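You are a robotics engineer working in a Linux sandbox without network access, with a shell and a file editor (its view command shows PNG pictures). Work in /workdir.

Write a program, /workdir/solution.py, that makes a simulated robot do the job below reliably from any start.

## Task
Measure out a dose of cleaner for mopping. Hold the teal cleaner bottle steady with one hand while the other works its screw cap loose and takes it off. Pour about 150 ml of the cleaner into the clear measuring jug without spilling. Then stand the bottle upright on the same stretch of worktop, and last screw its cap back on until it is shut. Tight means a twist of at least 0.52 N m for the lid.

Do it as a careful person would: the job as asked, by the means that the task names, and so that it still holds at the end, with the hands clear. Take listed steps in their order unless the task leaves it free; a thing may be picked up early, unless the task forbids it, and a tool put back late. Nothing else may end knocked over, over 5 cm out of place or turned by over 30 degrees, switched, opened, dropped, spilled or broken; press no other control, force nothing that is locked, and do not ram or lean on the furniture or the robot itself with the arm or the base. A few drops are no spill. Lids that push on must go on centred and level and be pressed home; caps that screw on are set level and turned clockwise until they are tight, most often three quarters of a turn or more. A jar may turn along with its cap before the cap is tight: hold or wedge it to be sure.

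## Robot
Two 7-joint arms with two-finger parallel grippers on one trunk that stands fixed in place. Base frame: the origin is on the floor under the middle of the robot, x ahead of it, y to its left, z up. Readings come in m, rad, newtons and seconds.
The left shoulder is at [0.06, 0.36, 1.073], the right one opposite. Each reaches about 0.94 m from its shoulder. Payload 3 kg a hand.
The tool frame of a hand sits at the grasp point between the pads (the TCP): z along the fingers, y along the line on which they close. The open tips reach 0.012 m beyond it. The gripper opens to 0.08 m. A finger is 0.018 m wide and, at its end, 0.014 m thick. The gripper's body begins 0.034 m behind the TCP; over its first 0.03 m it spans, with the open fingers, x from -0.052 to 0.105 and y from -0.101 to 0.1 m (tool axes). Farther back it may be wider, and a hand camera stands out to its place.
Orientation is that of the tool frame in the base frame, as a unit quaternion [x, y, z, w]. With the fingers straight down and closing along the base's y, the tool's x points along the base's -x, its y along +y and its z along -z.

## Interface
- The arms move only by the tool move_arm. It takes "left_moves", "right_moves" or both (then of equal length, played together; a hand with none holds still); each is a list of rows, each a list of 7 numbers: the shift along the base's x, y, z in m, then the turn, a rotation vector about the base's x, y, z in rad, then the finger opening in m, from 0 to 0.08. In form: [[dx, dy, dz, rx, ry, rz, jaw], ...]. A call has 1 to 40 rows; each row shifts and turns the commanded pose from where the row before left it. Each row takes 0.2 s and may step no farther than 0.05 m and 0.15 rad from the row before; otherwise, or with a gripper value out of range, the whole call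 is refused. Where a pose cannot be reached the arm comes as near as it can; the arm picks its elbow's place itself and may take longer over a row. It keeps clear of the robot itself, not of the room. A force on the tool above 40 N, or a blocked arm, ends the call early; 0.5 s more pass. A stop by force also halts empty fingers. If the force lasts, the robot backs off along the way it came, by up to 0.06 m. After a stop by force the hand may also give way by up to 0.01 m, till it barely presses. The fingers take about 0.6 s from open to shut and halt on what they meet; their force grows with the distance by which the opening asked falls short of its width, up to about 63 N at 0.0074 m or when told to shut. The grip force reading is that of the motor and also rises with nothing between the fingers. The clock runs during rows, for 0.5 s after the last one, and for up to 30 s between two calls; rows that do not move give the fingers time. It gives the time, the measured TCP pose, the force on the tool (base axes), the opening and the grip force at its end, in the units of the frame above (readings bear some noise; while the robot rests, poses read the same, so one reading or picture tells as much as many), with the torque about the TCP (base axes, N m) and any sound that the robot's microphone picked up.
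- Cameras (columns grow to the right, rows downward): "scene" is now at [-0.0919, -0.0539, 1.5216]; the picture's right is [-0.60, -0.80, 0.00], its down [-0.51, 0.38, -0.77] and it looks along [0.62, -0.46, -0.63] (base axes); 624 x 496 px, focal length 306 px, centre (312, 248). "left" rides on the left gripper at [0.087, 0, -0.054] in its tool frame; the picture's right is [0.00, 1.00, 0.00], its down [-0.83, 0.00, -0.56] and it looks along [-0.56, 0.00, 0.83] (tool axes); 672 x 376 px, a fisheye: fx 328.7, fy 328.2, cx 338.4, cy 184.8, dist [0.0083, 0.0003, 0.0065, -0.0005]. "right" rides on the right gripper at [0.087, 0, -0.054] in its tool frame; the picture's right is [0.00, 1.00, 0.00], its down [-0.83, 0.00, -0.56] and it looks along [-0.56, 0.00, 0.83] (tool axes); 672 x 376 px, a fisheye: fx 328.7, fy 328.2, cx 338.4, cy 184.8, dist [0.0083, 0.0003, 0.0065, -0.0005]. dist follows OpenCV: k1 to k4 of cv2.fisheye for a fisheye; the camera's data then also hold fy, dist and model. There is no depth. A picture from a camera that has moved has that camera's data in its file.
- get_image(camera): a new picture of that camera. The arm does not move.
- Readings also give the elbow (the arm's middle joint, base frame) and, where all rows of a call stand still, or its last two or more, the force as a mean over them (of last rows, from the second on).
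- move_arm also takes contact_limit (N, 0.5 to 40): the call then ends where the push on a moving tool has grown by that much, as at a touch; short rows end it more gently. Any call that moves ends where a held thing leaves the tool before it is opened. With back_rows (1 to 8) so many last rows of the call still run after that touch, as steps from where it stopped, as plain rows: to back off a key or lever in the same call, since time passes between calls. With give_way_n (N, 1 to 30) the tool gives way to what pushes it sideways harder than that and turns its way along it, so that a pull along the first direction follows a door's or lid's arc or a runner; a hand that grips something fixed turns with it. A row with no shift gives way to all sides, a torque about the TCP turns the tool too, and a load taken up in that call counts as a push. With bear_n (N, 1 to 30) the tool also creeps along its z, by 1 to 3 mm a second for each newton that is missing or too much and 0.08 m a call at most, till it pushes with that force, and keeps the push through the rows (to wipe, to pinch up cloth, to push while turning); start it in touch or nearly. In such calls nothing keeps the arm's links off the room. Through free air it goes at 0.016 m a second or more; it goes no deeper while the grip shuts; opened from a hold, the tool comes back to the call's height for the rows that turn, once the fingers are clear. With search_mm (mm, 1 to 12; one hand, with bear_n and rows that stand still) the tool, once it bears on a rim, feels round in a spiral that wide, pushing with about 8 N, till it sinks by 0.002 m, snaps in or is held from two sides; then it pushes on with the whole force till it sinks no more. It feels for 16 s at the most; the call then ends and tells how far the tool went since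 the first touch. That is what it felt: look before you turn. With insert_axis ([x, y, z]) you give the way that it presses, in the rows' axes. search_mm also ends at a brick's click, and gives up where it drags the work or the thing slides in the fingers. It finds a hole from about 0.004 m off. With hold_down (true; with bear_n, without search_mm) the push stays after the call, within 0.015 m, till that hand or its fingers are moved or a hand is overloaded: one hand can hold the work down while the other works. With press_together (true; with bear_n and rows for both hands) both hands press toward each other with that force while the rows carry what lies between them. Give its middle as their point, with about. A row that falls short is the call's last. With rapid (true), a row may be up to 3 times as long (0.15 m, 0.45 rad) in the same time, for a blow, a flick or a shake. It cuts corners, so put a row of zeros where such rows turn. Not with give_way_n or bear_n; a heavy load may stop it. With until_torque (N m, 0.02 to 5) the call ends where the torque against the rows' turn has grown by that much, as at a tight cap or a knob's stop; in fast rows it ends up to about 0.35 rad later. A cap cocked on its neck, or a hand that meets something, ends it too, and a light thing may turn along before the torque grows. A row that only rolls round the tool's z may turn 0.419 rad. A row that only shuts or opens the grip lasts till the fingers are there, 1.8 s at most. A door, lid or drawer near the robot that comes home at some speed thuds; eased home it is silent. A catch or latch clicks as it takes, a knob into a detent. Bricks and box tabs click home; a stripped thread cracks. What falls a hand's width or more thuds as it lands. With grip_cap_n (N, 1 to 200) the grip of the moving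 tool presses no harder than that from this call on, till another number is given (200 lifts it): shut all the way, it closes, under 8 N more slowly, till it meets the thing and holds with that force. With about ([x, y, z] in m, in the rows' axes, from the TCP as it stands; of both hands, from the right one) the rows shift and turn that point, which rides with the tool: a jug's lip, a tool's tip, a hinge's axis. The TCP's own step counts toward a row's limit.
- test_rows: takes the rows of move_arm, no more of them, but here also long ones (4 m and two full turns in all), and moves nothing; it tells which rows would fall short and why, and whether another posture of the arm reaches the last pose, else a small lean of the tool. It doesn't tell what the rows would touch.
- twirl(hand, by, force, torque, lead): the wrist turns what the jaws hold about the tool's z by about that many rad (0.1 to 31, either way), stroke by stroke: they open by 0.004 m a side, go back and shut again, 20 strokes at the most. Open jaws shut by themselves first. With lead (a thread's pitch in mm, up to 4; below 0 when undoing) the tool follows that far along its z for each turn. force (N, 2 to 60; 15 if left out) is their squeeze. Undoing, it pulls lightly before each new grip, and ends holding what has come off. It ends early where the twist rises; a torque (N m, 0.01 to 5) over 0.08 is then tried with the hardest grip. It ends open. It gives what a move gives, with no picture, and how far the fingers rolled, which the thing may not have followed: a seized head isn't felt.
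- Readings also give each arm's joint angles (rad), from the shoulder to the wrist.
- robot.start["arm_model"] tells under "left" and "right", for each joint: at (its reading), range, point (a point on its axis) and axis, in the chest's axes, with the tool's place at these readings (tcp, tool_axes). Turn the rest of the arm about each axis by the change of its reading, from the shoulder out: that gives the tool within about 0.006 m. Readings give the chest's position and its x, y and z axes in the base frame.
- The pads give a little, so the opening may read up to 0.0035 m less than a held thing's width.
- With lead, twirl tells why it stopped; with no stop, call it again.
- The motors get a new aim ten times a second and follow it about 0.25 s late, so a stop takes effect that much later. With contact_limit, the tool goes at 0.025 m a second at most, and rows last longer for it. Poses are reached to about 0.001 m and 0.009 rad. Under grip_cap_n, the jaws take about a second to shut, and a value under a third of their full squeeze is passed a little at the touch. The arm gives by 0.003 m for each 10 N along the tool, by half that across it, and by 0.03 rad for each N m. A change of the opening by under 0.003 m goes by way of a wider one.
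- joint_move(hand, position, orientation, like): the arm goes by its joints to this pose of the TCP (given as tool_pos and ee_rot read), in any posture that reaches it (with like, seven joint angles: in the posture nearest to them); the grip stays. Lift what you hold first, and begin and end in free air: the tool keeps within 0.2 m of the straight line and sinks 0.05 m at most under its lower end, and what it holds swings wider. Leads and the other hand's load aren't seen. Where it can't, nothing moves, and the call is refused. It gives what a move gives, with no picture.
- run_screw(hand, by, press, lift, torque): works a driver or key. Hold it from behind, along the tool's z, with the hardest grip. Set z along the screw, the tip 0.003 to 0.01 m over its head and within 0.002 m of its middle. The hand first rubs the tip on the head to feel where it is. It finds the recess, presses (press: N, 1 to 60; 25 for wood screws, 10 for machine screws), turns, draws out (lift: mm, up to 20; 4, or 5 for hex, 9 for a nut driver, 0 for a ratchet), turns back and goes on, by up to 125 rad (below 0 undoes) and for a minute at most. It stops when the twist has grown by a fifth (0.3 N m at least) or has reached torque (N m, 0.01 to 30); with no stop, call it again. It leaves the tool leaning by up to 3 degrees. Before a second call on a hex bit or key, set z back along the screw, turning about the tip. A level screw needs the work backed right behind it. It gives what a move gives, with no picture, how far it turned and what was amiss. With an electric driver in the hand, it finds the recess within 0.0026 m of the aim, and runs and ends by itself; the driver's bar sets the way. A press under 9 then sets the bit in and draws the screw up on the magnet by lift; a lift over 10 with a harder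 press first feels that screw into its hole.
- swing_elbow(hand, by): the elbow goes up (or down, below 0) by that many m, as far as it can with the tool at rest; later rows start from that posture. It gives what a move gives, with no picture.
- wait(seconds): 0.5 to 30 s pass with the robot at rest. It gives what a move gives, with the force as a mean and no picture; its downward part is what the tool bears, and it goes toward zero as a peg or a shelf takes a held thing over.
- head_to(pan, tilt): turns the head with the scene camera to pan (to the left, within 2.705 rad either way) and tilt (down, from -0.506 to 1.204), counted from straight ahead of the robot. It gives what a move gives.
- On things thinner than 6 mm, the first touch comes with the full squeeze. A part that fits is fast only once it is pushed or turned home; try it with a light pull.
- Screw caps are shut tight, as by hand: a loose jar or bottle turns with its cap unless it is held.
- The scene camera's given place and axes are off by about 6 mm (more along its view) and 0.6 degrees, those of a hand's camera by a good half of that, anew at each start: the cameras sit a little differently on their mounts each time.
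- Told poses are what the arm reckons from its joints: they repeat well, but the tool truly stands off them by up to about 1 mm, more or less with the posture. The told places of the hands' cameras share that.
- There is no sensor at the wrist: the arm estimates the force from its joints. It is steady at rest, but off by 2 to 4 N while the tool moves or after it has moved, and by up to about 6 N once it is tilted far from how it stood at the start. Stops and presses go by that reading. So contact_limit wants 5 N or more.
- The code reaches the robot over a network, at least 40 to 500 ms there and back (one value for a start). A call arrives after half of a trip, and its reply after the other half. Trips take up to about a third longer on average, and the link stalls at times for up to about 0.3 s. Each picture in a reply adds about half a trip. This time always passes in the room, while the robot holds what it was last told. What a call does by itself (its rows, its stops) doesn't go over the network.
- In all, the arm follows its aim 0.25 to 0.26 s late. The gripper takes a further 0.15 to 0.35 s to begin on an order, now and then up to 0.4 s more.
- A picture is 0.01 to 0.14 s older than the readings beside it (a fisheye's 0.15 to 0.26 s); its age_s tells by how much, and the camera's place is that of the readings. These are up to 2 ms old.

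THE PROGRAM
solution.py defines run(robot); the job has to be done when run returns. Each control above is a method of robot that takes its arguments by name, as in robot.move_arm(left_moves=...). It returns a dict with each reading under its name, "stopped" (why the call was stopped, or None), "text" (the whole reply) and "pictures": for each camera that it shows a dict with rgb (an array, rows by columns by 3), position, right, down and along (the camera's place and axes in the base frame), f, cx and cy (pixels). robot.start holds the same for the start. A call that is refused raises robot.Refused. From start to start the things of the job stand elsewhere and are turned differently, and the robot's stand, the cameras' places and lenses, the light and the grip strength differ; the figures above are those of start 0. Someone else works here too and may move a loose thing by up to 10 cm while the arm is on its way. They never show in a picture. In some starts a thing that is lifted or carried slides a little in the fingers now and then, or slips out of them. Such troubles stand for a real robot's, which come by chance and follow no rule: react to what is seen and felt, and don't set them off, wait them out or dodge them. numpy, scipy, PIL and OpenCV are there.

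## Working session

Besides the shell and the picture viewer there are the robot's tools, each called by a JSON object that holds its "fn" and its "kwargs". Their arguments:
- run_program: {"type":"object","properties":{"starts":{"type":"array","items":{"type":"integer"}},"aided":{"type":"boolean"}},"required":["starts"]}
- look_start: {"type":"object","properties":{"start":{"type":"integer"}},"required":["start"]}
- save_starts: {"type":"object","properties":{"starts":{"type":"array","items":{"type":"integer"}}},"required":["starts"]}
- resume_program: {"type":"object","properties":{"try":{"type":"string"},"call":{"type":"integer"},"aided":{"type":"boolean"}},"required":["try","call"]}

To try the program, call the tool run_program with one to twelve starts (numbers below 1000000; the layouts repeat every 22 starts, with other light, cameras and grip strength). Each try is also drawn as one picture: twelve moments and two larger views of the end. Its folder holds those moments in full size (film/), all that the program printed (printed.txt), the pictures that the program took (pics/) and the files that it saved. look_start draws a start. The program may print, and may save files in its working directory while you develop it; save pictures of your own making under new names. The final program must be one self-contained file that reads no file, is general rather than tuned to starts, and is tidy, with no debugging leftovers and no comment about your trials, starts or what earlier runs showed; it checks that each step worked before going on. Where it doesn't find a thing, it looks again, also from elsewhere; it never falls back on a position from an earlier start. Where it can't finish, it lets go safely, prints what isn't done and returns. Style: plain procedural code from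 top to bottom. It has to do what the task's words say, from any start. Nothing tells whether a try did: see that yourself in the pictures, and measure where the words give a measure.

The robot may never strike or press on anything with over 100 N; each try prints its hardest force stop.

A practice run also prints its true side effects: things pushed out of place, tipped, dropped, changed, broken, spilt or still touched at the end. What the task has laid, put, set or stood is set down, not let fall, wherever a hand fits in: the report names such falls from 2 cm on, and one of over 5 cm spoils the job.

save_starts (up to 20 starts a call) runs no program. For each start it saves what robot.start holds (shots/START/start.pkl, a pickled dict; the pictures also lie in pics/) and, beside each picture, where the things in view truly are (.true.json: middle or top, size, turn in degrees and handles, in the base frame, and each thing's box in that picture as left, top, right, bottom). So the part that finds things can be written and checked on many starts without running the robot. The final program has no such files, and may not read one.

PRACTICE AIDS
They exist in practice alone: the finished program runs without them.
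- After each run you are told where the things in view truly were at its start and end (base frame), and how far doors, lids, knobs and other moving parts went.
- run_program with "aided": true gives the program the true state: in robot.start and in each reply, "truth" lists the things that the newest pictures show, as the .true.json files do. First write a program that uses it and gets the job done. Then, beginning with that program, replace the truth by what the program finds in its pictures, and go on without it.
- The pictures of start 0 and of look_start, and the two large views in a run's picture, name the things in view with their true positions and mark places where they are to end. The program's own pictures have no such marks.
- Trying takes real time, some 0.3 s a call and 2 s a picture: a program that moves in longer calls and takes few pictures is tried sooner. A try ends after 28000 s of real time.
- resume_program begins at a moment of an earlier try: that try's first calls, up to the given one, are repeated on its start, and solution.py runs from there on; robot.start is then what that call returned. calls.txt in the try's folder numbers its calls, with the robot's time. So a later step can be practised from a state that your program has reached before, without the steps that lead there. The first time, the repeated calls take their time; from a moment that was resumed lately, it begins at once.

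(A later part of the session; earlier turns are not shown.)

```bash
cd /workdir; cat dev/p_job.py
```

```text
# ---------------------------------------------------------------- moving and looking

DOSE = 150.0
FLOW = 1.2              # ml in one splash, for the square of the degrees past the start of the flow
ML_PER_DEGREE = 49.0    # what has to be poured for the flow to start a degree later
OPEN = 0.08
CAP_WIDTH, BODY_WIDTH = 0.039, 0.059        # finger gaps on the cap and on the bottle
CAP_FORCE, FULL_FORCE = 20.0, 200.0
FLATTEST, STEEPEST = 70, 90                 # tilts of the splashes, in degrees
SLIDE_LIMITS = (0.01, 0.008, 0.12)          # along the bottle, along the fingers, and tipped (rad)
TIGHT = 0.8             # N m to which the cap is shut


class Trouble(Exception):
    """A step could not be done."""


def send(job, control, **arguments):
    """Calls the robot, keeps its readings and tells why it stopped, if it did."""
    job.now = getattr(job.robot, control)(**arguments)
    return job.now["stopped"] or ("out of reach" if "out of reach" in job.now["text"] else None)


def pose(job, hand):
    return np.array(job.now[hand + "_tool_pos"]), Rotation.from_quat(job.now[hand + "_ee_rot"]).as_matrix()


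def joints(job, hand):
    return np.array(job.now[hand + "_joint angles"])


def balls_now(job, hand):
    return arm_balls(job.arms[hand], joints(job, hand))


def holds(job, hand, width):
    return abs(job.now[hand + "_finger_gap"] - width) < 0.004


def rows_through(start, poses, jaw, step, spin):
    rows = []
    for tcp, axes in poses:
        shift, by = tcp - start[0], Rotation.from_matrix(axes @ start[1].T).as_rotvec()
        count = int(np.ceil(max(np.linalg.norm(shift) / step, np.linalg.norm(by) / spin, 0.001)))
        rows += [[*(shift / count).tolist(), *(by / count).tolist(), jaw]] * count
        start = tcp, axes
    return rows


def move(job, hand, poses, step=0.02, spin=0.1, **options):
    """Takes the hand through these poses; False if something stopped it."""
    rows = rows_through(pose(job, hand), poses, job.jaws[hand], step, spin) + [[0.0] * 6 + [job.jaws[hand]]]
    for first in range(0, len(rows), 40):
        if send(job, "move_arm", **{hand + "_moves": rows[first:first + 40]}, **options):
            return False
    return True


def shift(job, hand, by, **options):
    tcp, axes = pose(job, hand)
    return move(job, hand, [(tcp + by, axes)], **options)


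def set_jaw(job, hand, opening, **options):
    job.jaws[hand] = opening
    send(job, "move_arm", **{hand + "_moves": [[0.0] * 6 + [opening]]}, **options)


def grip(job, hand, force, width):
    """Shuts the fingers and tells whether they hold something of this width."""
    set_jaw(job, hand, 0.0, grip_cap_n=force)
    return holds(job, hand, width)


def travel(job, hand, goal):
    """Takes an arm by its joints to these angles, round what is in the way; it halts if it loses its load."""
    arm = job.arms[hand]
    for seed in range(6):
        corners = route(arm, job.room, joints(job, hand), goal, job.room["bottle"], balls_now(job, other(hand)), seed)
        if corners is None:
            continue
        stops = np.vstack([np.linspace(a, b, 2 + int(np.abs(b - a).max() * (1.25 + seed)))[1:]
                           for a, b in zip(corners, corners[1:])])
        try:
            for q, tcp, axes in zip(stops, *chain(arm, stops)[:2]):
                why = send(job, "joint_move", hand=hand, position=tcp.tolist(), like=q.tolist(),
                           orientation=Rotation.from_matrix(axes).as_quat().tolist())
                if why and "left the tool" in why:
                    return
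                if why:
                    raise Trouble(f"the {hand} arm was stopped on its way")
            return
        except job.robot.Refused:
            continue
    raise Trouble(f"there is no free way for the {hand} arm")


def make_room(job, hand, balls):
    """Parks this arm if it is in the way of the other one's balls."""
    if clearance(job.room, balls_now(job, hand), None, balls) < 0.04:
        goal = parking(job.arms[hand], job.room, joints(job, hand), job.room["bottle"], balls)
        if goal is None:
            raise Trouble(f"no place to park the {hand} arm")
        travel(job, hand, goal)


def prepare(job, camera, pic):
    pic = develop(pic)
    if camera in HANDS:
        tcp, axes = pose(job, camera)
        pic["position"] = pic["position"] + axes @ job.mounts[camera]
        if job.cap_in == camera:
            pic["cap"] = tcp, axes
    return pic


def look(job, *cameras):
    return [prepare(job, camera, job.robot.get_image(camera=camera)["pictures"][camera]) for camera in cameras]


def check_bottle(job, *cameras):
    """Finds the standing bottle anew and tells how far it is from where it was."""
    shape = CAPPED if job.shut else UNCAPPED
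    last = job.room["bottle"], job.yaw
    found = find_bottle(look(job, *cameras), shape, last) or find_bottle(look(job, "scene", *HANDS), shape, last)
    if not found:
        raise Trouble("the bottle is not to be seen")
    job.room["bottle"], job.yaw = np.r_[found[0][:2], job.room["corner"][2]], found[1]
    note("bottle", job.room["bottle"], np.degrees(found[1]) % 180, np.linalg.norm(job.room["bottle"] - last[0]))
    return np.linalg.norm(job.room["bottle"] - last[0])


def jug_moved(job, pic):
    """Looks for the jug in this picture, in doubt with the head's help, and tells whether it has been moved."""
    near, wide = (job.room["jug"] + grid(*[np.arange(-far, far + 0.001, 0.005)] * 2, [0]) for far in (0.01, 0.12))
    pics = [pic]
    for least in (0.4, 0.3):
        here, (jug, best, _) = find_jug(pics, near, job.poured)[1], find_jug(pics, wide, job.poured)
        note("jug", jug, here, best, np.linalg.norm(jug - job.room["jug"]))
        if here > max(least, best - 0.08):
            return False
        if len(pics) == 1:
            pics += look(job, "scene")
    if best < 0.3:
        raise Trouble("the jug is not to be seen")
    job.room["jug"] = jug
    return True


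def held_pose(job):
    holder = job.plan["holder"]
    return find_held(look(job, holder)[0], *pose(job, holder), np.array([-BODY_GRIP, 0, BODY_BACK]))


def slid_badly(job):
    """Measures how the bottle has slid in the fingers and tells whether it needs a new grip."""
    if not holds(job, job.plan["holder"], BODY_WIDTH):
        return True
    found = held_pose(job)
    if found is not None and job.gripped_at is not None:
        job.slid = found - job.gripped_at
    note("slid", job.slid)
    return (np.abs(job.slid) > SLIDE_LIMITS).any()


def for_slide(job, poses):
    """Shifts the holder's poses so that the slid bottle keeps its height and, when tilted, its lip's place."""
    up, out, tip = job.slid
    rise, aside = max(0.05 * abs(tip) - up, 0), out + tip * (MOUTH - BODY_GRIP)
    return [(tcp + rise * UP - aside * min(3 * (1 - axes[2, 0]), 1) * axes[:, 2], axes) for tcp, axes in poses]


# ---------------------------------------------------------------- the job

def begin(robot):
    start = robot.start
    arms = {hand: dict({key: np.array(value, float) for key, value in start["arm_model"][hand].items()},
                       chest=np.array(start["chest position"])) for hand in HANDS}
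    job = SimpleNamespace(robot=robot, now=start, arms=arms, jaws={hand: OPEN for hand in HANDS}, mounts={},
                          plan=None, cap_in=None, lifted=False, shut=True, poured=0.0, peaks=[])
    for hand in HANDS:
        offset, score = mount_error(develop(start["pictures"][hand]), *pose(job, hand))
        job.mounts[hand] = offset * (score > 0.5)
    return job


def survey(job):
    """Finds the bottle, the worktop and the jug; if need be, with the head and the wrists turned."""
    pics = [prepare(job, camera, pic) for camera, pic in job.robot.start["pictures"].items()]
    pan, tilt = job.robot.start["head pan, tilt"]
    hands = {hand: pose(job, hand) for hand in HANDS}
    for aside in (0.0, 0.3, -0.3, 0.6, -0.6):
        if aside:
            send(job, "head_to", pan=pan + aside, tilt=tilt)
            for hand, (tcp, axes) in hands.items():
                move(job, hand, [(tcp, turn(2 * aside * UP) @ axes)], spin=0.3)
            pics = look(job, "scene", *HANDS)
        found = find_bottle(pics, CAPPED)
        if not found:
            continue
        foot, job.yaw = found
        corner, inward, front, end = find_worktop(pics, foot)
        places = grid(np.arange(0.05, 0.75, 0.005), np.arange(0.05, 0.5, 0.005))
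        places = corner + places[:, :1] * level(inward - np.pi / 2) + places[:, 1:] * level(inward)
        jug, score, rival = find_jug(pics, places[np.linalg.norm(places - foot, axis=1) > 0.08])
        note("survey", foot, job.yaw, corner, inward, jug, front, end, score, rival)
        if min(front, end) > 0.18 and score > max(0.4, rival + 0.05):
            job.room = dict(corner=corner, inward=inward, jug=jug, bottle=foot)
            return
    raise Trouble("the bottle and the jug were not found on a worktop")


def plans(job, **held):
    found = plan_job(job.arms, job.room, **held)
    if not found:
        raise Trouble("found no way to pour into the jug")
    note({k: v for k, v in found[0].items() if k not in ("joints", "over_cap", "watch")})
    return found


def in_place(job):
    return (np.linalg.norm(job.room["bottle"] - job.plan["spot"]) < 0.02
            and abs(wrap(job.plan["azimuth"] - job.yaw, np.pi)) < 0.22)


def set_down(job, hand, height):
    """Lowers what the hand holds till the worktop takes it, by this height at most."""
    shift(job, hand, -height * UP, step=0.0012, contact_limit=11)


def fetch(job):
    """Takes the shut bottle by its cap to its spot, close over the worktop."""
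    foot = job.room["bottle"]
    way = plan_fetch(job.arms, job.room, foot, job.yaw, job.plan)
    if way is None:
        raise Trouble("the bottle is out of reach")
    hand, tcps, axes = way["hand"], way["tcps"], way["axes"]
    make_room(job, other(hand), arm_balls(job.arms[hand], way["joints"]))
    travel(job, hand, way["joints"][0])
    if check_bottle(job, hand, "scene") > 0.015:
        job.plan = plans(job)[0]
        return
    cap = tcps[1] + job.room["bottle"] - foot
    if move(job, hand, [(cap - HOVER * axes[1, :, 2], axes[1])]) and move(job, hand, [(cap, axes[1])], contact_limit=8):
        if grip(job, hand, CAP_FORCE, CAP_WIDTH):
            if shift(job, hand, 0.008 * UP, step=0.004):
                move(job, hand, [(tcp + 0.008 * UP, a) for tcp, a in zip(tcps[2:-1], axes[2:-1])], step=0.012)
            if holds(job, hand, CAP_WIDTH):
                set_down(job, hand, 0.012)
            tcp, now = pose(job, hand)
            job.room["bottle"] = np.r_[tcp[:2], foot[2]]
            job.yaw += Rotation.from_matrix(now @ axes[1].T).as_rotvec()[2]
        set_jaw(job, hand, OPEN)
    shift(job, hand, -HOVER * pose(job, hand)[1][:, 2])
    check_bottle(job, hand, "scene")


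def grip_body(job):
    """Comes in on the standing bottle's narrow side and grips it; False, with the hand back, if that fails."""
    holder = job.plan["holder"]
    azimuth = np.arctan2(*pose(job, holder)[1][1::-1, 2])
    tcp, axes = hold_pose(job.room["bottle"], azimuth + wrap(job.yaw - azimuth, np.pi))
    before = [(tcp - STAND_OFF * axes[:, 2], axes)]
    if move(job, holder, before) and move(job, holder, [(tcp, axes)], contact_limit=7):
        if grip(job, holder, FULL_FORCE, BODY_WIDTH):
            job.gripped_at, job.slid = held_pose(job), np.zeros(3)
            return True
        set_jaw(job, holder, OPEN)
    move(job, holder, before)
    return False


def take_hold(job):
    """Brings the bottle to where both hands can work on it, and grips its body."""
    job.plan = plans(job)[0]
    for _ in range(10):
        if not in_place(job):
            fetch(job)
            continue
        holder, capper = job.plan["holder"], job.plan["capper"]
        make_room(job, holder, arm_balls(job.arms[capper], job.plan["over_cap"]))
        travel(job, capper, job.plan["over_cap"])
        travel(job, holder, job.plan["joints"][0])
        check_bottle(job, capper, holder)
        if in_place(job) and grip_body(job):
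            return
    raise Trouble("could not take hold of the bottle")


def look_at_neck(job):
    """The open bottle's foot and the cap's seat in the fingers; if need be, as seen from higher up."""
    for _ in range(3):
        pic = look(job, job.cap_in)[0]
        neck, seat = find_mouth(pic, job.room["bottle"]), find_held_cap(pic)
        note("neck", neck, pic.get("dbg"))
        if neck is not None and seat is not None:
            return neck, seat
        shift(job, job.cap_in, 0.015 * UP)
    raise Trouble("the bottle's mouth or the cap is not to be seen")


def unscrew(job):
    """Undoes the cap between the fingers, lifts it and notes how it stood over the bottle's mouth."""
    hand = job.plan["capper"]
    set_jaw(job, hand, job.jaws[hand], grip_cap_n=FULL_FORCE)
    for _ in range(3):
        if "come off" in str(send(job, "twirl", hand=hand, by=-16.0, force=CAP_FORCE, lead=-4.0, torque=2.0)):
            break
    else:
        raise Trouble("the cap does not come off")
    grip(job, hand, CAP_FORCE, CAP_WIDTH)
    job.cap_in, job.cap_off, job.shut = hand, pose(job, hand), False
    if not shift(job, hand, HOVER * UP, contact_limit=8) or not holds(job, hand, CAP_WIDTH):
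        raise Trouble("the cap does not come off")
    job.cap_joints = joints(job, hand)
    job.neck, job.seat = look_at_neck(job)


def take_cap_off(job):
    hand = job.plan["capper"]
    axes = hand_axes(np.arctan2(*pose(job, hand)[1][1::-1, 0]) + np.pi, np.pi / 2, -1)
    pics = []
    for roll in (np.pi / 2, -np.pi / 2):
        steps = [(job.room["bottle"] + (CAP_GRIP + HOVER) * UP, turn(part * roll * UP) @ axes) for part in (0, 1)]
        move(job, hand, steps, spin=0.3)
        pics += look(job, hand)
    foot = find_top(pics, CAPPED, job.room["bottle"], job.yaw)
    note("top", foot)
    if foot is None:
        raise Trouble("the cap is not to be seen")
    job.room["bottle"] = np.r_[foot[:2], job.room["bottle"][2]]
    move(job, hand, [(foot + (CAP_GRIP + HOVER) * UP, axes)], spin=0.3)
    if not move(job, hand, [(foot + CAP_GRIP * UP, axes)], contact_limit=8):
        raise Trouble("the hand met something on its way to the cap")
    unscrew(job)


def tilted(job, tilt):
    """The holding hand's pose for this tilt of the bottle over the jug."""
    tcp, upright = hold_pose(np.zeros(3), job.plan["heading"] + job.plan["roll"] * np.pi / 2)
    foot, tip = pour_pose(job.room["jug"], job.plan["heading"], tilt)
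    return foot + tip @ tcp, tip @ upright


def bring_cap(job, goal):
    """Takes the hand with the cap to these joint angles; a cap that falls is picked up again if it can be."""
    hand = job.plan["capper"]
    travel(job, hand, goal)
    while job.cap_in and not holds(job, hand, CAP_WIDTH):
        job.cap_in = None
        set_jaw(job, hand, OPEN)
        attempt(job, pick_up_cap)
        travel(job, hand, goal)


def pick_up_cap(job):
    raise Trouble("it is lost")


def prepare_pour(job):
    """Brings the watching hand into place, for a way to pour that the robot says it can follow."""
    holder, capper = job.plan["holder"], job.plan["capper"]
    azimuth = np.arctan2(*pose(job, holder)[1][1::-1, 2])
    for _ in range(4):
        for plan in plans(job, holders=[holder], held=(joints(job, holder), azimuth)):
            job.plan = plan
            bring_cap(job, plan["watch"])
            if jug_moved(job, look(job, capper)[0]):
                break
            stands = carry_way(job.room, plan["spot"], azimuth, plan["heading"], plan["roll"])
            job.way = [hold_pose(*stand) for stand in stands] + [tilted(job, tilt) for tilt in range(5, 56, 5)]
            pouring = [tilted(job, tilt) for tilt in range(60, STEEPEST + 1, 5)]
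            rows = rows_through(pose(job, holder), job.way + pouring, 0.0, 1.0, 1.0)
            if "fall short" not in job.robot.test_rows(**{holder + "_moves": rows})["text"]:
                return
    raise Trouble("found no way to pour into the jug")


def carry(job, poses):
    return move(job, job.plan["holder"], for_slide(job, poses), step=0.015, spin=0.06)


def carry_to_jug(job):
    """Carries the open bottle low over the worktop, with an eye on it and the jug; False if it doesn't get there."""
    job.lifted = True
    for stage in (job.way[:3], job.way[3:6], job.way[6:]):
        if not carry(job, stage) or slid_badly(job) or jug_moved(job, look(job, job.plan["capper"])[0]):
            return False
    return True


def next_helping(job):
    return min(45, 0.7 * (DOSE - job.poured) + 5)


def next_peak(job):
    """The tilt for the next splash, from the start of the flow that explains what the splashes so far gave."""
    if not job.peaks:
        return FLATTEST
    onsets = np.arange(50, STEEPEST, 0.02)
    total = np.zeros(len(onsets))
    for peak in job.peaks:
        total += FLOW * np.clip(peak - onsets - total / ML_PER_DEGREE, 0, None) ** 2
    onset = onsets[np.abs(total - job.poured).argmin()] + job.poured / ML_PER_DEGREE
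    return min(onset + np.sqrt(next_helping(job) / FLOW), job.peaks[-1] + 2.5)


def splash(job, peak):
    """Tips the bottle to this tilt for a second, and back to where nothing flows; False if it is stopped."""
    holder = job.plan["holder"]
    tilts = [*np.linspace(55, peak, 10), *[peak] * 5, *np.linspace(peak, 55, 11)[1:], *[55] * 4]
    way = for_slide(job, [tilted(job, tilt) for tilt in tilts])
    if send(job, "move_arm", **{holder + "_moves": rows_through(pose(job, holder), way, 0.0, 0.05, 0.15)}):
        move(job, holder, way[:1], step=0.03, spin=0.14)
        return False
    job.peaks.append(peak)
    return True


def pour(job):
    """Pours in ever smaller splashes and reads the level after each, till the dose is in or something is amiss."""
    while not dosed(job):
        peak = next_peak(job)
        if peak > STEEPEST:
            raise Trouble("the jug does not fill")
        smooth = splash(job, peak)
        pic = look(job, job.plan["capper"])[0]
        moved = jug_moved(job, pic)
        seen = find_liquid(pic, job.room["jug"])
        # The level cannot fall: after such a misreading the splash is taken to have given what it was meant to.
        job.poured = seen if seen > job.poured - 10 else job.poured + next_helping(job)
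        note("POUR", peak, job.poured)
        if slid_badly(job) or moved or not smooth:
            return


def dosed(job):
    return job.poured > DOSE - 5


def grip_anew(job):
    """Backs off from the bottle that it has let go, makes sure that it stands, and grips it again."""
    holder = job.plan["holder"]
    tcp, axes = pose(job, holder)
    out = BODY_BACK + job.slid[1] - job.slid[2] * BODY_GRIP
    left_at = np.r_[(tcp + out * axes[:, 2])[:2], job.room["corner"][2]], np.arctan2(*axes[1::-1, 2])
    job.room["bottle"], job.yaw = left_at
    send(job, "wait", seconds=1.0)
    shift(job, holder, -STAND_OFF * axes[:, 2])
    for doubt in (0.012, 0.0, 0.0):
        off = check_bottle(job, holder)
        if off < doubt:
            job.room["bottle"], job.yaw = left_at
        if off < 0.15 and grip_body(job):
            return
    raise Trouble("could not take hold of the bottle again")


def stand_bottle(job):
    """Takes the bottle back the way it came, lets it stand and holds it anew; also if it is lost on the way."""
    holder = job.plan["holder"]
    for _ in range(4):
        if not job.lifted:
            return
        at, turned = pose(job, holder)
        nearest = np.argmin([np.linalg.norm(tcp - at) + np.linalg.norm(axes - turned) for tcp, axes in job.way])
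        for stage in (job.way[nearest:4:-1], job.way[min(nearest, 5)::-1]):
            arrived = holds(job, holder, BODY_WIDTH) and carry(job, stage)
            slid_badly(job)
        if holds(job, holder, BODY_WIDTH):
            if not arrived:
                continue
            set_down(job, holder, pose(job, holder)[0][2] - job.way[0][0][2] + LIFT + min(job.slid[0], 0) + 0.004)
        set_jaw(job, holder, OPEN)
        job.lifted = False
        grip_anew(job)
        job.lifted = not arrived
    if job.lifted:
        raise Trouble("the bottle could not be brought back")


def measure_out(job):
    for _ in range(10):
        prepare_pour(job)
        if carry_to_jug(job):
            pour(job)
        stand_bottle(job)
        if dosed(job):
            return
    raise Trouble("the pour was cut short again and again")


def set_cap(job):
    """Sets the cap level on the neck. If it has slid in the fingers, that is allowed for and it is gripped anew."""
    hand = job.cap_in
    tcp, axes = job.cap_off
    move(job, hand, [(tcp + HOVER * UP, axes)])
    job.room["bottle"], (middle, tip) = look_at_neck(job)
    tcp = tcp + job.room["bottle"] - job.neck
    slid = np.linalg.norm(middle - job.seat[0]) > 0.002 or abs(tip - job.seat[1]) > 0.07
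    turned = axes @ turn([0, job.seat[1] - tip, 0]) if slid else axes
    over = tcp + slid * (axes @ job.seat[0] - turned @ middle)
    move(job, hand, [(over + 0.025 * UP, turned), (over + 0.012 * UP, turned)])
    move(job, hand, [(over - 0.006 * UP, turned)], step=0.001, contact_limit=12)
    if slid:
        down = pose(job, hand)[0][2] - over[2]
        set_jaw(job, hand, 0.06)
        move(job, hand, [(tcp + down * UP, axes)], step=0.005, contact_limit=8)
        grip(job, hand, CAP_FORCE, CAP_WIDTH)


def screw_cap_on(job):
    """Sets the cap on the neck and turns it till it is tight; undoes it again if it binds too soon."""
    hand = job.plan["capper"]
    if job.shut:
        return
    for _ in range(3):
        if job.cap_in:
            bring_cap(job, job.cap_joints)
        if not job.cap_in:
            raise Trouble("the cap is not in the hand")
        set_cap(job)
        set_jaw(job, hand, 0.0, grip_cap_n=FULL_FORCE)
        why = send(job, "twirl", hand=hand, by=10.0, force=CAP_FORCE, lead=4.0, torque=TIGHT)
        job.jaws[hand], job.cap_in = job.now[hand + "_finger_gap"], None
        if "torque asked" in str(why) and float(job.now["fingers rolled"]) > 3.0:
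            job.shut = True
            return
        unscrew(job)
    raise Trouble("the cap does not go on tight")


def put_cap_down(job):
    """Sets a cap that can't go back on its bottle down on a free part of the worktop."""
    hand, room = job.cap_in, job.room
    places = grid(np.arange(0.1, 0.7, 0.04), [0.08, 0.16])
    tcp = room["corner"] + places @ [level(room["inward"] - np.pi / 2), level(room["inward"])] + 0.05 * UP
    axes = hand_axes(from_shoulder(job.arms[hand], tcp), np.pi / 2, -1)
    ways = best_ways(job.arms[hand], room, tcp[:, None], axes[:, None], np.zeros(len(tcp)), room["bottle"],
                     balls_now(job, other(hand)))
    if not ways:
        raise Trouble("there is no place for the cap")
    travel(job, hand, ways[0][2][0])
    set_down(job, hand, 0.04)
    job.cap_in = None


def draw_back(job, hand, by):
    tcp, axes = pose(job, hand)
    for _ in range(3):
        if move(job, hand, [(tcp + by, axes)], contact_limit=10) or np.linalg.norm(pose(job, hand)[0] - tcp) > HOVER:
            return
    raise Trouble(f"the {hand} hand does not come free")


def let_go_of_cap(job):
    """Takes the hand off the cap. A pad that clings to it drags the opening hand along, and is rolled off first."""
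    if job.plan is None:
        return
    hand = job.plan["capper"]
    if job.cap_in and holds(job, hand, CAP_WIDTH):
        put_cap_down(job)
    for roll in (-0.5, 0.5, 0.5, -0.5):
        set_jaw(job, hand, 0.05)
        tcp, axes = pose(job, hand)
        set_jaw(job, hand, 0.064)
        if np.linalg.norm(pose(job, hand)[0] - tcp) < 0.0007:
            break
        set_jaw(job, hand, CAP_WIDTH + 0.003)
        move(job, hand, [(tcp, turn(roll * UP) @ axes)])
    set_jaw(job, hand, OPEN)
    draw_back(job, hand, 0.07 * UP)


def let_go_of_bottle(job):
    """Takes the hand off the bottle, if it is down, and makes sure that it stands."""
    if job.lifted:
        raise Trouble("it is not on the worktop")
    if job.plan is not None:
        holder = job.plan["holder"]
        set_jaw(job, holder, OPEN)
        draw_back(job, holder, -0.09 * pose(job, holder)[1][:, 2])
    check_bottle(job, *HANDS)


def attempt(job, *steps):
    """Does these steps in order, up to one that fails, and tells whether all were done."""
    try:
        for step in steps:
            step(job)
    except (Trouble, job.robot.Refused) as why:
        print(f"Could not {step.__name__.replace('_', ' ')}: {why}.")
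        return False
    return True


def run(robot):
    job = begin(robot)
    clear = True
    if attempt(job, survey):
        for _ in range(2):
            attempt(job, take_hold, take_cap_off, measure_out)
            attempt(job, stand_bottle, screw_cap_on)
            clear = attempt(job, let_go_of_cap) & attempt(job, let_go_of_bottle)
            if dosed(job) or not (clear and job.shut):
                break
    print(f"The jug holds about {job.poured:.0f} ml of cleaner.")
    for done, lack in ((dosed(job), "the dose is not measured out"), (job.shut, "the cap is not on tight"),
                       (clear, "the bottle is not seen to stand free on the worktop")):
        if not done:
            print(f"Not done: {lack}.")
```

```bash
cd /workdir; cat dev/p_see.py
```

```text
from types import SimpleNamespace

import cv2
import numpy as np
from scipy.optimize import least_squares
from scipy.spatial.transform import Rotation

UP = np.array([0.0, 0.0, 1.0])
HANDS = ("left", "right")

# Shapes, as rows of: height, half width, half thickness, squareness of the section.
BODY = [(0.0, 0.047, 0.028, 2.8), (0.008, 0.0493, 0.03, 2.8), (0.148, 0.0493, 0.03, 2.8),
        (0.162, 0.048, 0.0293, 2.7), (0.178, 0.04, 0.0236, 2.7), (0.194, 0.0304, 0.022, 2.4),
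        (0.206, 0.0235, 0.0213, 2.2), (0.216, 0.018, 0.018, 2.0), (0.2265, 0.017, 0.017, 2.0)]
CAPPED = np.array(BODY + [(0.2275, 0.0193, 0.0193, 2.0), (0.2505, 0.0193, 0.0193, 2.0)])
UNCAPPED = np.array(BODY + [(0.2335, 0.0163, 0.0163, 2.0)])
CAP = CAPPED[-2:] - [CAPPED[-2, 0], 0, 0, 0]
JUG_HEIGHT, JUG_FOOT, FLARE = 0.145, 0.05, 0.067      # the jug is a cone whose radius grows by FLARE
JUG_FLOOR, LIQUID_RADIUS = 0.002, 0.0477            # its floor inside
# Outline of an open finger pad as its hand camera sees it (mm, across and down).
PAD = np.array([(49.6, -13.3), (39.2, -13.0), (36.6, -8.2), (36.1, -2.0), (38.4, 7.6),
                (45.9, 7.8), (53.9, -1.0)]) / 1000


def turn(vector):
    return Rotation.from_rotvec(vector).as_matrix()


def level(angle):
    """Level unit vectors at these azimuths."""
    return np.stack([np.cos(angle), np.sin(angle), np.zeros_like(angle)], -1)


def grid(*axes):
    return np.stack(np.meshgrid(*axes, indexing="ij"), -1).reshape(-1, len(axes))


# ---------------------------------------------------------------- pictures

def lens(pic, angle):
    """How much the fisheye stretches this angle off its axis."""
    return 1 + sum(k * angle ** (2 * i + 2) for i, k in enumerate(pic["dist"]))


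def project(pic, points):
    d = points - pic["position"]
    x, y, z = d @ pic["right"], d @ pic["down"], d @ pic["along"]
    if pic.get("model") == "fisheye":
        r = np.hypot(x, y) + 1e-9
        angle = np.minimum(np.arctan2(r, z), 1.5)
        scale = angle * lens(pic, angle) / r
    else:
        scale = 1 / np.maximum(z, 1e-3)
    return np.stack([pic["cx"] + pic["f"] * x * scale,
                     pic["cy"] + pic.get("fy", pic["f"]) * y * scale], -1)


def rays(pic, pixels):
    x = (pixels[..., 0] - pic["cx"]) / pic["f"]
    y = (pixels[..., 1] - pic["cy"]) / pic.get("fy", pic["f"])
    z = np.ones_like(x)
    if pic.get("model") == "fisheye":
        r = angle = np.hypot(x, y) + 1e-9
        for _ in range(5):
            angle = r / lens(pic, angle)
        z = r / np.tan(angle)
    d = np.stack([x, y, z], -1) @ np.array([pic["right"], pic["down"], pic["along"]])
    return d / np.linalg.norm(d, axis=-1, keepdims=True)


def develop(pic):
    """Adds white-balanced colours, log brightness and a measure of dark blue to a picture."""
    rgb = cv2.GaussianBlur(pic["rgb"].astype(np.float32), (0, 0), 0.7)
    grey = rgb.mean(-1)
    white = np.median(rgb[grey > np.percentile(grey, 60)], axis=0)
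    colour = rgb / white
    return dict(pic, colour=colour, bright=np.log(colour.mean(-1) + 0.03), tint=colour @ np.float32([-3, 0, 2]))


def sample(pic, image, points):
    """The image's values where these points appear; NaN outside of the picture."""
    uv = project(pic, points).astype(np.float32)
    flat = uv.reshape(-1, uv.shape[-2], 2)
    parts = [cv2.remap(image, flat[i:i + 30000], None, cv2.INTER_LINEAR, borderValue=(np.nan,) * 4)
             for i in range(0, len(flat), 30000)]
    return np.concatenate(parts).reshape(uv.shape[:-1] + image.shape[2:])


def darker(pic, inner, outer, most):
    """By how much the inner points look darker than the outer ones, up to a limit."""
    step = sample(pic, pic["bright"], outer) - sample(pic, pic["bright"], inner)
    return np.clip(np.nan_to_num(step), -most, most)


def climb(score, best, steps):
    """Refines a maximum of score on ever finer grids."""
    around = grid(*[np.arange(-2, 3)] * len(best))
    for step in steps:
        tries = best + around * step
        scores = score(tries)
        best = tries[scores.argmax()]
    return best, scores.max()


def mount_error(pic, tcp, axes):
    """How far a hand camera sits off its told place (tool axes), from the open pads in its view."""
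    edge = np.roll(PAD, -1, 0) - PAD
    line = (PAD + np.linspace(0.15, 0.85, 5)[:, None, None] * edge).reshape(-1, 2)
    out = np.tile(edge[:, ::-1] * [-1, 1] / np.linalg.norm(edge, axis=1)[:, None], (5, 1))
    plane = np.array([(0, 1, 0), (-0.527, 0, -0.85)])
    inner, outer = [np.vstack([p, p * [-1, 1]]) @ plane for p in (line - 7e-4 * out, line + 7e-4 * out)]

    def score(shifts):
        seen = [tcp + (p - shifts[:, None]) @ axes.T for p in (inner, outer)]
        return np.tanh(darker(pic, *seen, 3.0) / 0.8).mean(-1)

    shifts = grid(*[np.arange(-0.012, 0.0121, 0.001)] * 3)
    return climb(score, shifts[score(shifts).argmax()], (5e-4, 2e-4, 1e-4))


# ---------------------------------------------------------------- fitting shapes to outlines

def teal(pic):
    """Mask of what has the colour of the bottle and its cap, with their pale edges, closed across the label."""
    red, green, blue = np.moveaxis(cv2.GaussianBlur(pic["colour"], (0, 0), 0.8) + 0.03, -1, 0)
    depth = np.sqrt(green * blue) / red * (blue > 0.8 * green) * (blue < 1.35 * green)
    core, pale = (cv2.medianBlur((depth > least).astype(np.uint8), 3) for least in (1.4, 1.1))
    for _ in range(30):
        core = cv2.dilate(core, np.ones((3, 3))) & pale
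    inner = cv2.erode(core, np.ones((3, 3))) | (depth > 1.4) & core
    tint = (green + blue) / 2 - red
    near = cv2.dilate(tint * inner, np.ones((5, 5)))
    mask = ((tint > 0.4 * near) & (near > 0)).astype(np.uint8) | inner
    return cv2.morphologyEx(mask, cv2.MORPH_CLOSE, cv2.getStructuringElement(cv2.MORPH_ELLIPSE, (15, 15)))


def blobs(mask, least):
    """Outlines of the patches of a mask, the largest first."""
    found = cv2.findContours(mask, cv2.RETR_EXTERNAL, cv2.CHAIN_APPROX_NONE)[0]
    found = sorted(found, key=cv2.contourArea, reverse=True)
    return [c[:, 0].astype(float) for c in found if cv2.contourArea(c) > least]


def outline_rays(pic, outline, count=150):
    """Rays that graze a thing: through its outline, save where the picture cuts it."""
    along = np.roll(outline, -2, 0) - np.roll(outline, 2, 0)
    outline = outline + 0.45 * along[:, ::-1] * [-1, 1] / (np.linalg.norm(along, axis=1)[:, None] + 1e-6)
    height, width = pic["bright"].shape
    outline = outline[((outline > 2) & (outline < [width - 3, height - 3])).all(1)]
    return pic["position"], rays(pic, outline[::max(1, len(outline) // count)])


def miss(view, shape, foot, axes):
    """How far each ray passes outside of a shape; below zero where it goes through."""
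    eye, way = (view[0] - foot) @ axes, view[1] @ axes
    top = shape[-1, 0]

    def distance(t):
        x, y, z = np.moveaxis(eye + t[..., None] * way[:, None], -1, 0)
        a, b, n = (np.interp(z, shape[:, 0], shape[:, k]) for k in (1, 2, 3))
        side = np.hypot(x, y) * (1 - (np.abs(x / a) ** n + np.abs(y / b) ** n + 1e-12) ** (-1 / n))
        return np.maximum(side, np.abs(z - top / 2) - top / 2)

    middle = way @ (top / 2 * UP - eye)
    for span in (top / 2 + shape[:, 1].max(), 0.012):
        t = middle[:, None] + np.linspace(-span, span, 31)
        d = distance(t)
        middle = t[np.arange(len(t)), d.argmin(1)]
    return d.min(1)


def fit(misses, guess, slack):
    """The numbers near guess that make the rays graze, and the share of rays that then do."""
    guess = np.array(guess, float)
    best = guess
    for scale in (0.008, 0.0015):
        def residual(x):
            m = misses(x) / scale
            return np.r_[np.sign(m) * np.sqrt(np.log1p(m * m)), (x - guess) / slack]
        best = least_squares(residual, best, x_scale=slack, diff_step=None, max_nfev=25, xtol=1e-5, ftol=1e-4).x
    return best, np.mean(np.abs(misses(best)) < 0.003)


def meet(lines):
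    """The point nearest to these lines (eye, direction), and its greatest distance from them."""
    across = [np.eye(3) - np.outer(way, way) for _, way in lines]
    point = np.linalg.solve(sum(across) + 1e-9 * np.eye(3), sum(m @ eye for m, (eye, _) in zip(across, lines)))
    return point, max(np.linalg.norm(m @ (point - eye)) for m, (eye, _) in zip(across, lines))


def bottle_outline(pic):
    """Outline of the largest teal patch of a picture, or None. A cap in the camera's hand is left out."""
    mask = teal(pic)
    if "cap" in pic:
        ring = 0.023 * level(np.linspace(0, 2 * np.pi, 24))
        points = pic["cap"][0] + np.vstack([ring - 0.012 * UP, ring + 0.019 * UP]) @ pic["cap"][1].T
        cv2.fillConvexPoly(mask, cv2.convexHull(project(pic, points).astype(np.int32)), 0)
    return next(iter(blobs(mask, 500)), None)


def find_bottle(pics, shape, last=None):
    """Foot and yaw of the standing bottle, or None. Without its last foot and yaw, it takes two pictures."""
    seen = [(pic, outline) for pic in pics for outline in [bottle_outline(pic)] if outline is not None]
    if len(seen) < (1 if last else 2):
        return None
    lines = [(pic["position"], rays(pic, outline.mean(0))) for pic, outline in seen]
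    views = [outline_rays(pic, outline) for pic, outline in seen]
    weights = [1.0 if pic.get("model") == "fisheye" else 0.3 for pic, _ in seen]
    feet = [meet(lines)[0] - 0.12 * UP] if len(seen) > 1 else []
    guesses = []
    if last:
        eye, way = lines[0]
        feet += [eye + way * (last[0][2] + height - eye[2]) / min(way[2], -0.2) for height in (0.11, 0.19)]
        feet = [np.r_[foot[:2], last[0][2]] for foot in feet]
        guesses = [[*last[0], last[1]]]
    guesses += [[*foot, yaw] for foot in feet for yaw in (0.0, 1.05, 2.1)]

    def misses(x):
        return np.concatenate([w * miss(v, shape, x[:3], turn(x[3] * UP)) for v, w in zip(views, weights)])

    best, share = None, 0.45
    for guess in guesses:
        found = fit(misses, guess, np.array([0.05, 0.05, 0.0005 if last else 0.05, 2.0]))
        if found[1] > share:
            best, share = found
        if last and share > 0.7:
            break
    return None if best is None else (best[:3], best[3])


def find_top(pics, shape, foot, yaw):
    """Foot of the bottle as the outline of its top alone tells it, in pictures from close by."""
    views = []
    for pic in pics:
        outline = bottle_outline(pic)
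        if outline is None:
            return None
        eye, ways = outline_rays(pic, outline, 500)
        near = np.linalg.norm(np.cross(ways, foot + 0.245 * UP - eye), axis=1) < 0.027
        if near.sum() < 30:
            return None
        views.append((eye, ways[near]))

    def misses(x):
        return 3 * np.concatenate([miss(view, shape, x, turn(yaw * UP)) for view in views])

    best, share = fit(misses, foot, np.array([0.01, 0.01, 0.003 if len(pics) > 1 else 0.0001]))
    return best if share > 0.5 else None


def find_held(pic, tcp, axes, foot):
    """How far the bottle between the fingers is up, out and tipped from this foot (tool axes), or None."""
    outline = bottle_outline(pic)
    if outline is None:
        return None
    view = outline_rays(pic, outline[outline[:, 1] < 0.72 * pic["bright"].shape[0]])
    upright = np.array([(0, 0, 1), (0, -1, 0), (1, 0, 0)])

    def misses(x):
        turned = axes @ turn([x[4], -x[2], x[5]])
        return 3 * miss(view, UNCAPPED, tcp + axes @ [x[0], x[3], x[1]] + turned @ foot, turned @ upright)

    fits = [fit(misses, np.r_[up, np.zeros(5)], np.array([0.03, 0.01, 0.2, 0.002, 0.05, 0.02])) for up in (0.0, -0.02)]
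    best = min(fits, key=lambda found: np.abs(misses(found[0])).mean())
    return best[0][:3] if best[1] > 0.6 else None


def cap_misses(view, middle, axes):
    return miss(view, CAP, middle - CAP[-1, 0] / 2 * axes[:, 2], axes)


def find_held_cap(pic):
    """Middle (tool axes) and tip of the cap between the fingers of this camera's hand, or None."""
    tcp, axes = pic["cap"]
    middle = project(pic, tcp)
    outlines = [outline for outline in blobs(teal(pic), 3000)
                if cv2.pointPolygonTest(outline.astype(np.float32), middle.tolist(), True) > -30]
    if not outlines:
        return None
    view = outline_rays(pic, outlines[0][np.linalg.norm(outlines[0] - middle, axis=1) < 125])

    def misses(x):
        return 5 * cap_misses(view, tcp + axes @ x[:3], axes @ turn([0, x[3], 0]))

    fits = [fit(misses, [0, 0, out, 0], np.array([0.01, 0.002, 0.01, 0.3])) for out in (0.003, 0.012)]
    best, share = max(fits, key=lambda found: found[1])
    pic["dbg"] = share, best
    return (best[:3], best[3]) if share > 0.5 else None


def find_mouth(pic, foot):
    """Foot of the open bottle as the dark ring of its mouth tells it, or None."""
    height, radius = UNCAPPED[-1, :2]
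    ring = level(np.linspace(0, 2 * np.pi, 40, endpoint=False))

    def score(spots):
        middle = np.c_[spots, np.full(len(spots), foot[2] + height)][:, None]
        return np.tanh(darker(pic, middle + (radius - 8e-4) * ring, middle + (radius + 8e-4) * ring, 3.0) / 0.6).mean(-1)

    spots = foot[:2] + grid(*[np.arange(-0.025, 0.0251, 0.001)] * 2)
    best, top = climb(score, spots[score(spots).argmax()], (4e-4, 1e-4))
    return np.r_[best, foot[2]] if top > 0.4 else None


# ---------------------------------------------------------------- worktop and jug

def find_worktop(pics, foot):
    """Front left corner of the worktop under foot and the azimuth from its front to its back."""
    length = np.arange(-0.5, 1.0, 0.02)[:, None]

    def front(tries):
        inward, right = level(tries[:, :1]), level(tries[:, :1] - np.pi / 2)
        line = foot - tries[:, 1, None, None] * inward + length * right
        return sum(darker(p, edge - 0.005 * inward, edge + 0.005 * inward, 0.2).mean(-1)
                   for p in pics for edge in (line, line - 0.03 * UP))

    tries = grid(np.arange(-1.2, 1.2, 0.012), np.arange(0.015, 0.45, 0.005))
    (angle, depth), front_score = climb(front, tries[front(tries).argmax()], (0.002, 0.001))
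    inward, left = level(angle), level(angle + np.pi / 2)
    corners = foot - depth * inward + np.arange(0.02, 0.75, 0.003)[:, None] * left
    line = corners[:, None] + np.arange(0.02, 0.55, 0.01)[:, None] * inward
    ends = sum(darker(p, line + 0.008 * left, line - 0.008 * left, 0.2).mean(-1) for p in pics)
    return corners[ends.argmax()], angle, front_score, ends.max()


def cone_edges(pic, feet, radius, heights, pixels):
    """Points just inside and just outside the outline of flaring cones: foot, far rim and flanks."""
    to_eye = pic["position"] - feet
    facing = np.arctan2(to_eye[:, 1], to_eye[:, 0])[:, None]
    graze = np.arccos(np.clip((radius + FLARE * to_eye[:, 2]) / np.hypot(*to_eye[:, :2].T), 0, 0.95))[:, None]
    arc, rise = np.linspace(-1, 1, 16), np.linspace(0.05, 0.9, 12)
    out = level(facing + np.hstack([graze * arc, np.pi + (np.pi - graze) * arc, graze + 0 * rise, -graze + 0 * rise]))
    height = np.r_[0 * arc, 1 + 0 * arc, rise, rise][:, None] * np.reshape(heights, (-1, 1, 1))
    points = feet[:, None] + (radius + FLARE * height) * out + height * UP
    sight = points - pic["position"]
    normal = np.cross(sight, np.cross(UP, out))
    normal[:, 32:] = out[:, 32:]
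    normal *= np.sign(np.sum(normal * (points - points.mean(1, keepdims=True)), -1, keepdims=True))
    step = normal * (np.linalg.norm(sight, axis=-1) / np.linalg.norm(normal, axis=-1))[..., None] * pixels / pic["f"]
    return points - step, points + step


def liquid_edges(pic, floors, depths, pixels):
    """By how much it looks more like the liquid inside its outline than outside, point by point."""
    inner, outer = cone_edges(pic, floors, LIQUID_RADIUS, depths, pixels)
    return np.clip(np.nan_to_num(sample(pic, pic["tint"], inner) - sample(pic, pic["tint"], outer)), -1, 1)


def find_jug(pics, places, ml=0.0):
    """Of these places, the one where the faint outline of the jug and what is in it show best, and how well."""
    def score(spots):
        feet = np.c_[spots, np.full(len(spots), places[0, 2])]
        contrasts = [darker(pic, *cone_edges(pic, feet, JUG_FOOT, JUG_HEIGHT, 2.0), 1.0) for pic in pics]
        glass = np.mean([np.clip(c / 0.06, -1, 1) * (np.abs(c) < 0.4) for c in contrasts], (0, 2))
        if ml < 15:
            return glass
        depth = 1e-6 * ml / (np.pi * LIQUID_RADIUS ** 2)
        return glass + np.mean([liquid_edges(pic, feet + JUG_FLOOR * UP, depth, 4.0) for pic in pics], (0, 2))

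    scores = score(places[:, :2])
    best, top = climb(score, places[scores.argmax(), :2], (0.002, 0.0007))
    rival = scores[np.linalg.norm(places[:, :2] - best, axis=1) > 0.04].max(initial=0)
    return np.r_[best, places[0, 2]], top, rival


def liquid_depth(pic, floor, depth):
    """Refines the liquid's depth by the places where its outline is steepest."""
    best, share = np.r_[floor, depth], np.linspace(0, 1, 33)[:, None]
    for _ in range(3):
        inner, outer = (edge[0] for edge in cone_edges(pic, best[None, :3], LIQUID_RADIUS, best[3], 4.0))
        red = sample(pic, pic["colour"], inner + share[..., None] * (outer - inner))[..., 0]
        steep = np.clip(np.nan_to_num(np.diff(red, axis=0)), 1e-4, None) ** 3
        begin, across = project(pic, inner), project(pic, outer) - project(pic, inner)
        edge = begin + across * ((steep * (share[1:] + share[:-1]) / 2).sum(0) / steep.sum(0))[:, None]

        def residual(x):
            outline = project(pic, cone_edges(pic, x[None, :3], LIQUID_RADIUS, x[3], 0.0)[0][0])
            return np.sum((outline - edge) * across, 1) / np.linalg.norm(across, axis=1) * np.r_[[1.0] * 32, [0.5] * 24]

        best = least_squares(residual, best, loss="soft_l1", f_scale=0.4, x_scale=0.001).x
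    return best[3]


def find_liquid(pic, jug):
    """Millilitres in the jug: from the outline of the dark liquid, or from the size of a first blue puddle."""
    red, _, blue = np.moveaxis(pic["colour"], -1, 0)
    floor, sight = jug + JUG_FLOOR * UP, jug - pic["position"]
    facing = np.arctan2(sight[1], sight[0])
    frame = np.array([level(facing), level(facing + np.pi / 2), 3 * sight / np.linalg.norm(sight)])

    def edges(tries):
        return liquid_edges(pic, floor + tries[:, :3] @ frame, np.abs(tries[:, 3]), 1.2)

    def score(tries):
        return edges(tries) @ np.r_[[1.0] * 32, [0.25] * 24]

    tries = grid(np.arange(-0.02, 0.0201, 0.002), np.arange(-0.012, 0.0121, 0.002), [0], np.arange(0, 0.06, 0.0015))
    best, _ = climb(score, tries[score(tries).argmax()], (0.001, 0.001, 5e-4))
    if abs(best[3]) > 0.004 and np.mean(edges(best[None]) > 0.15) > 0.7:
        depth = liquid_depth(pic, floor + best[:3] @ frame, abs(best[3]))
        return 1e6 * np.pi * depth * (LIQUID_RADIUS + FLARE * depth / 2) ** 2
    spots = grid(*[np.linspace(-1, 1, 41)] * 2, [0])
    spots = floor + 0.055 * spots[np.linalg.norm(spots, axis=1) < 1]
    return 27 * np.mean(sample(pic, blue - 1.3 * red, spots) > 0.03)
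```

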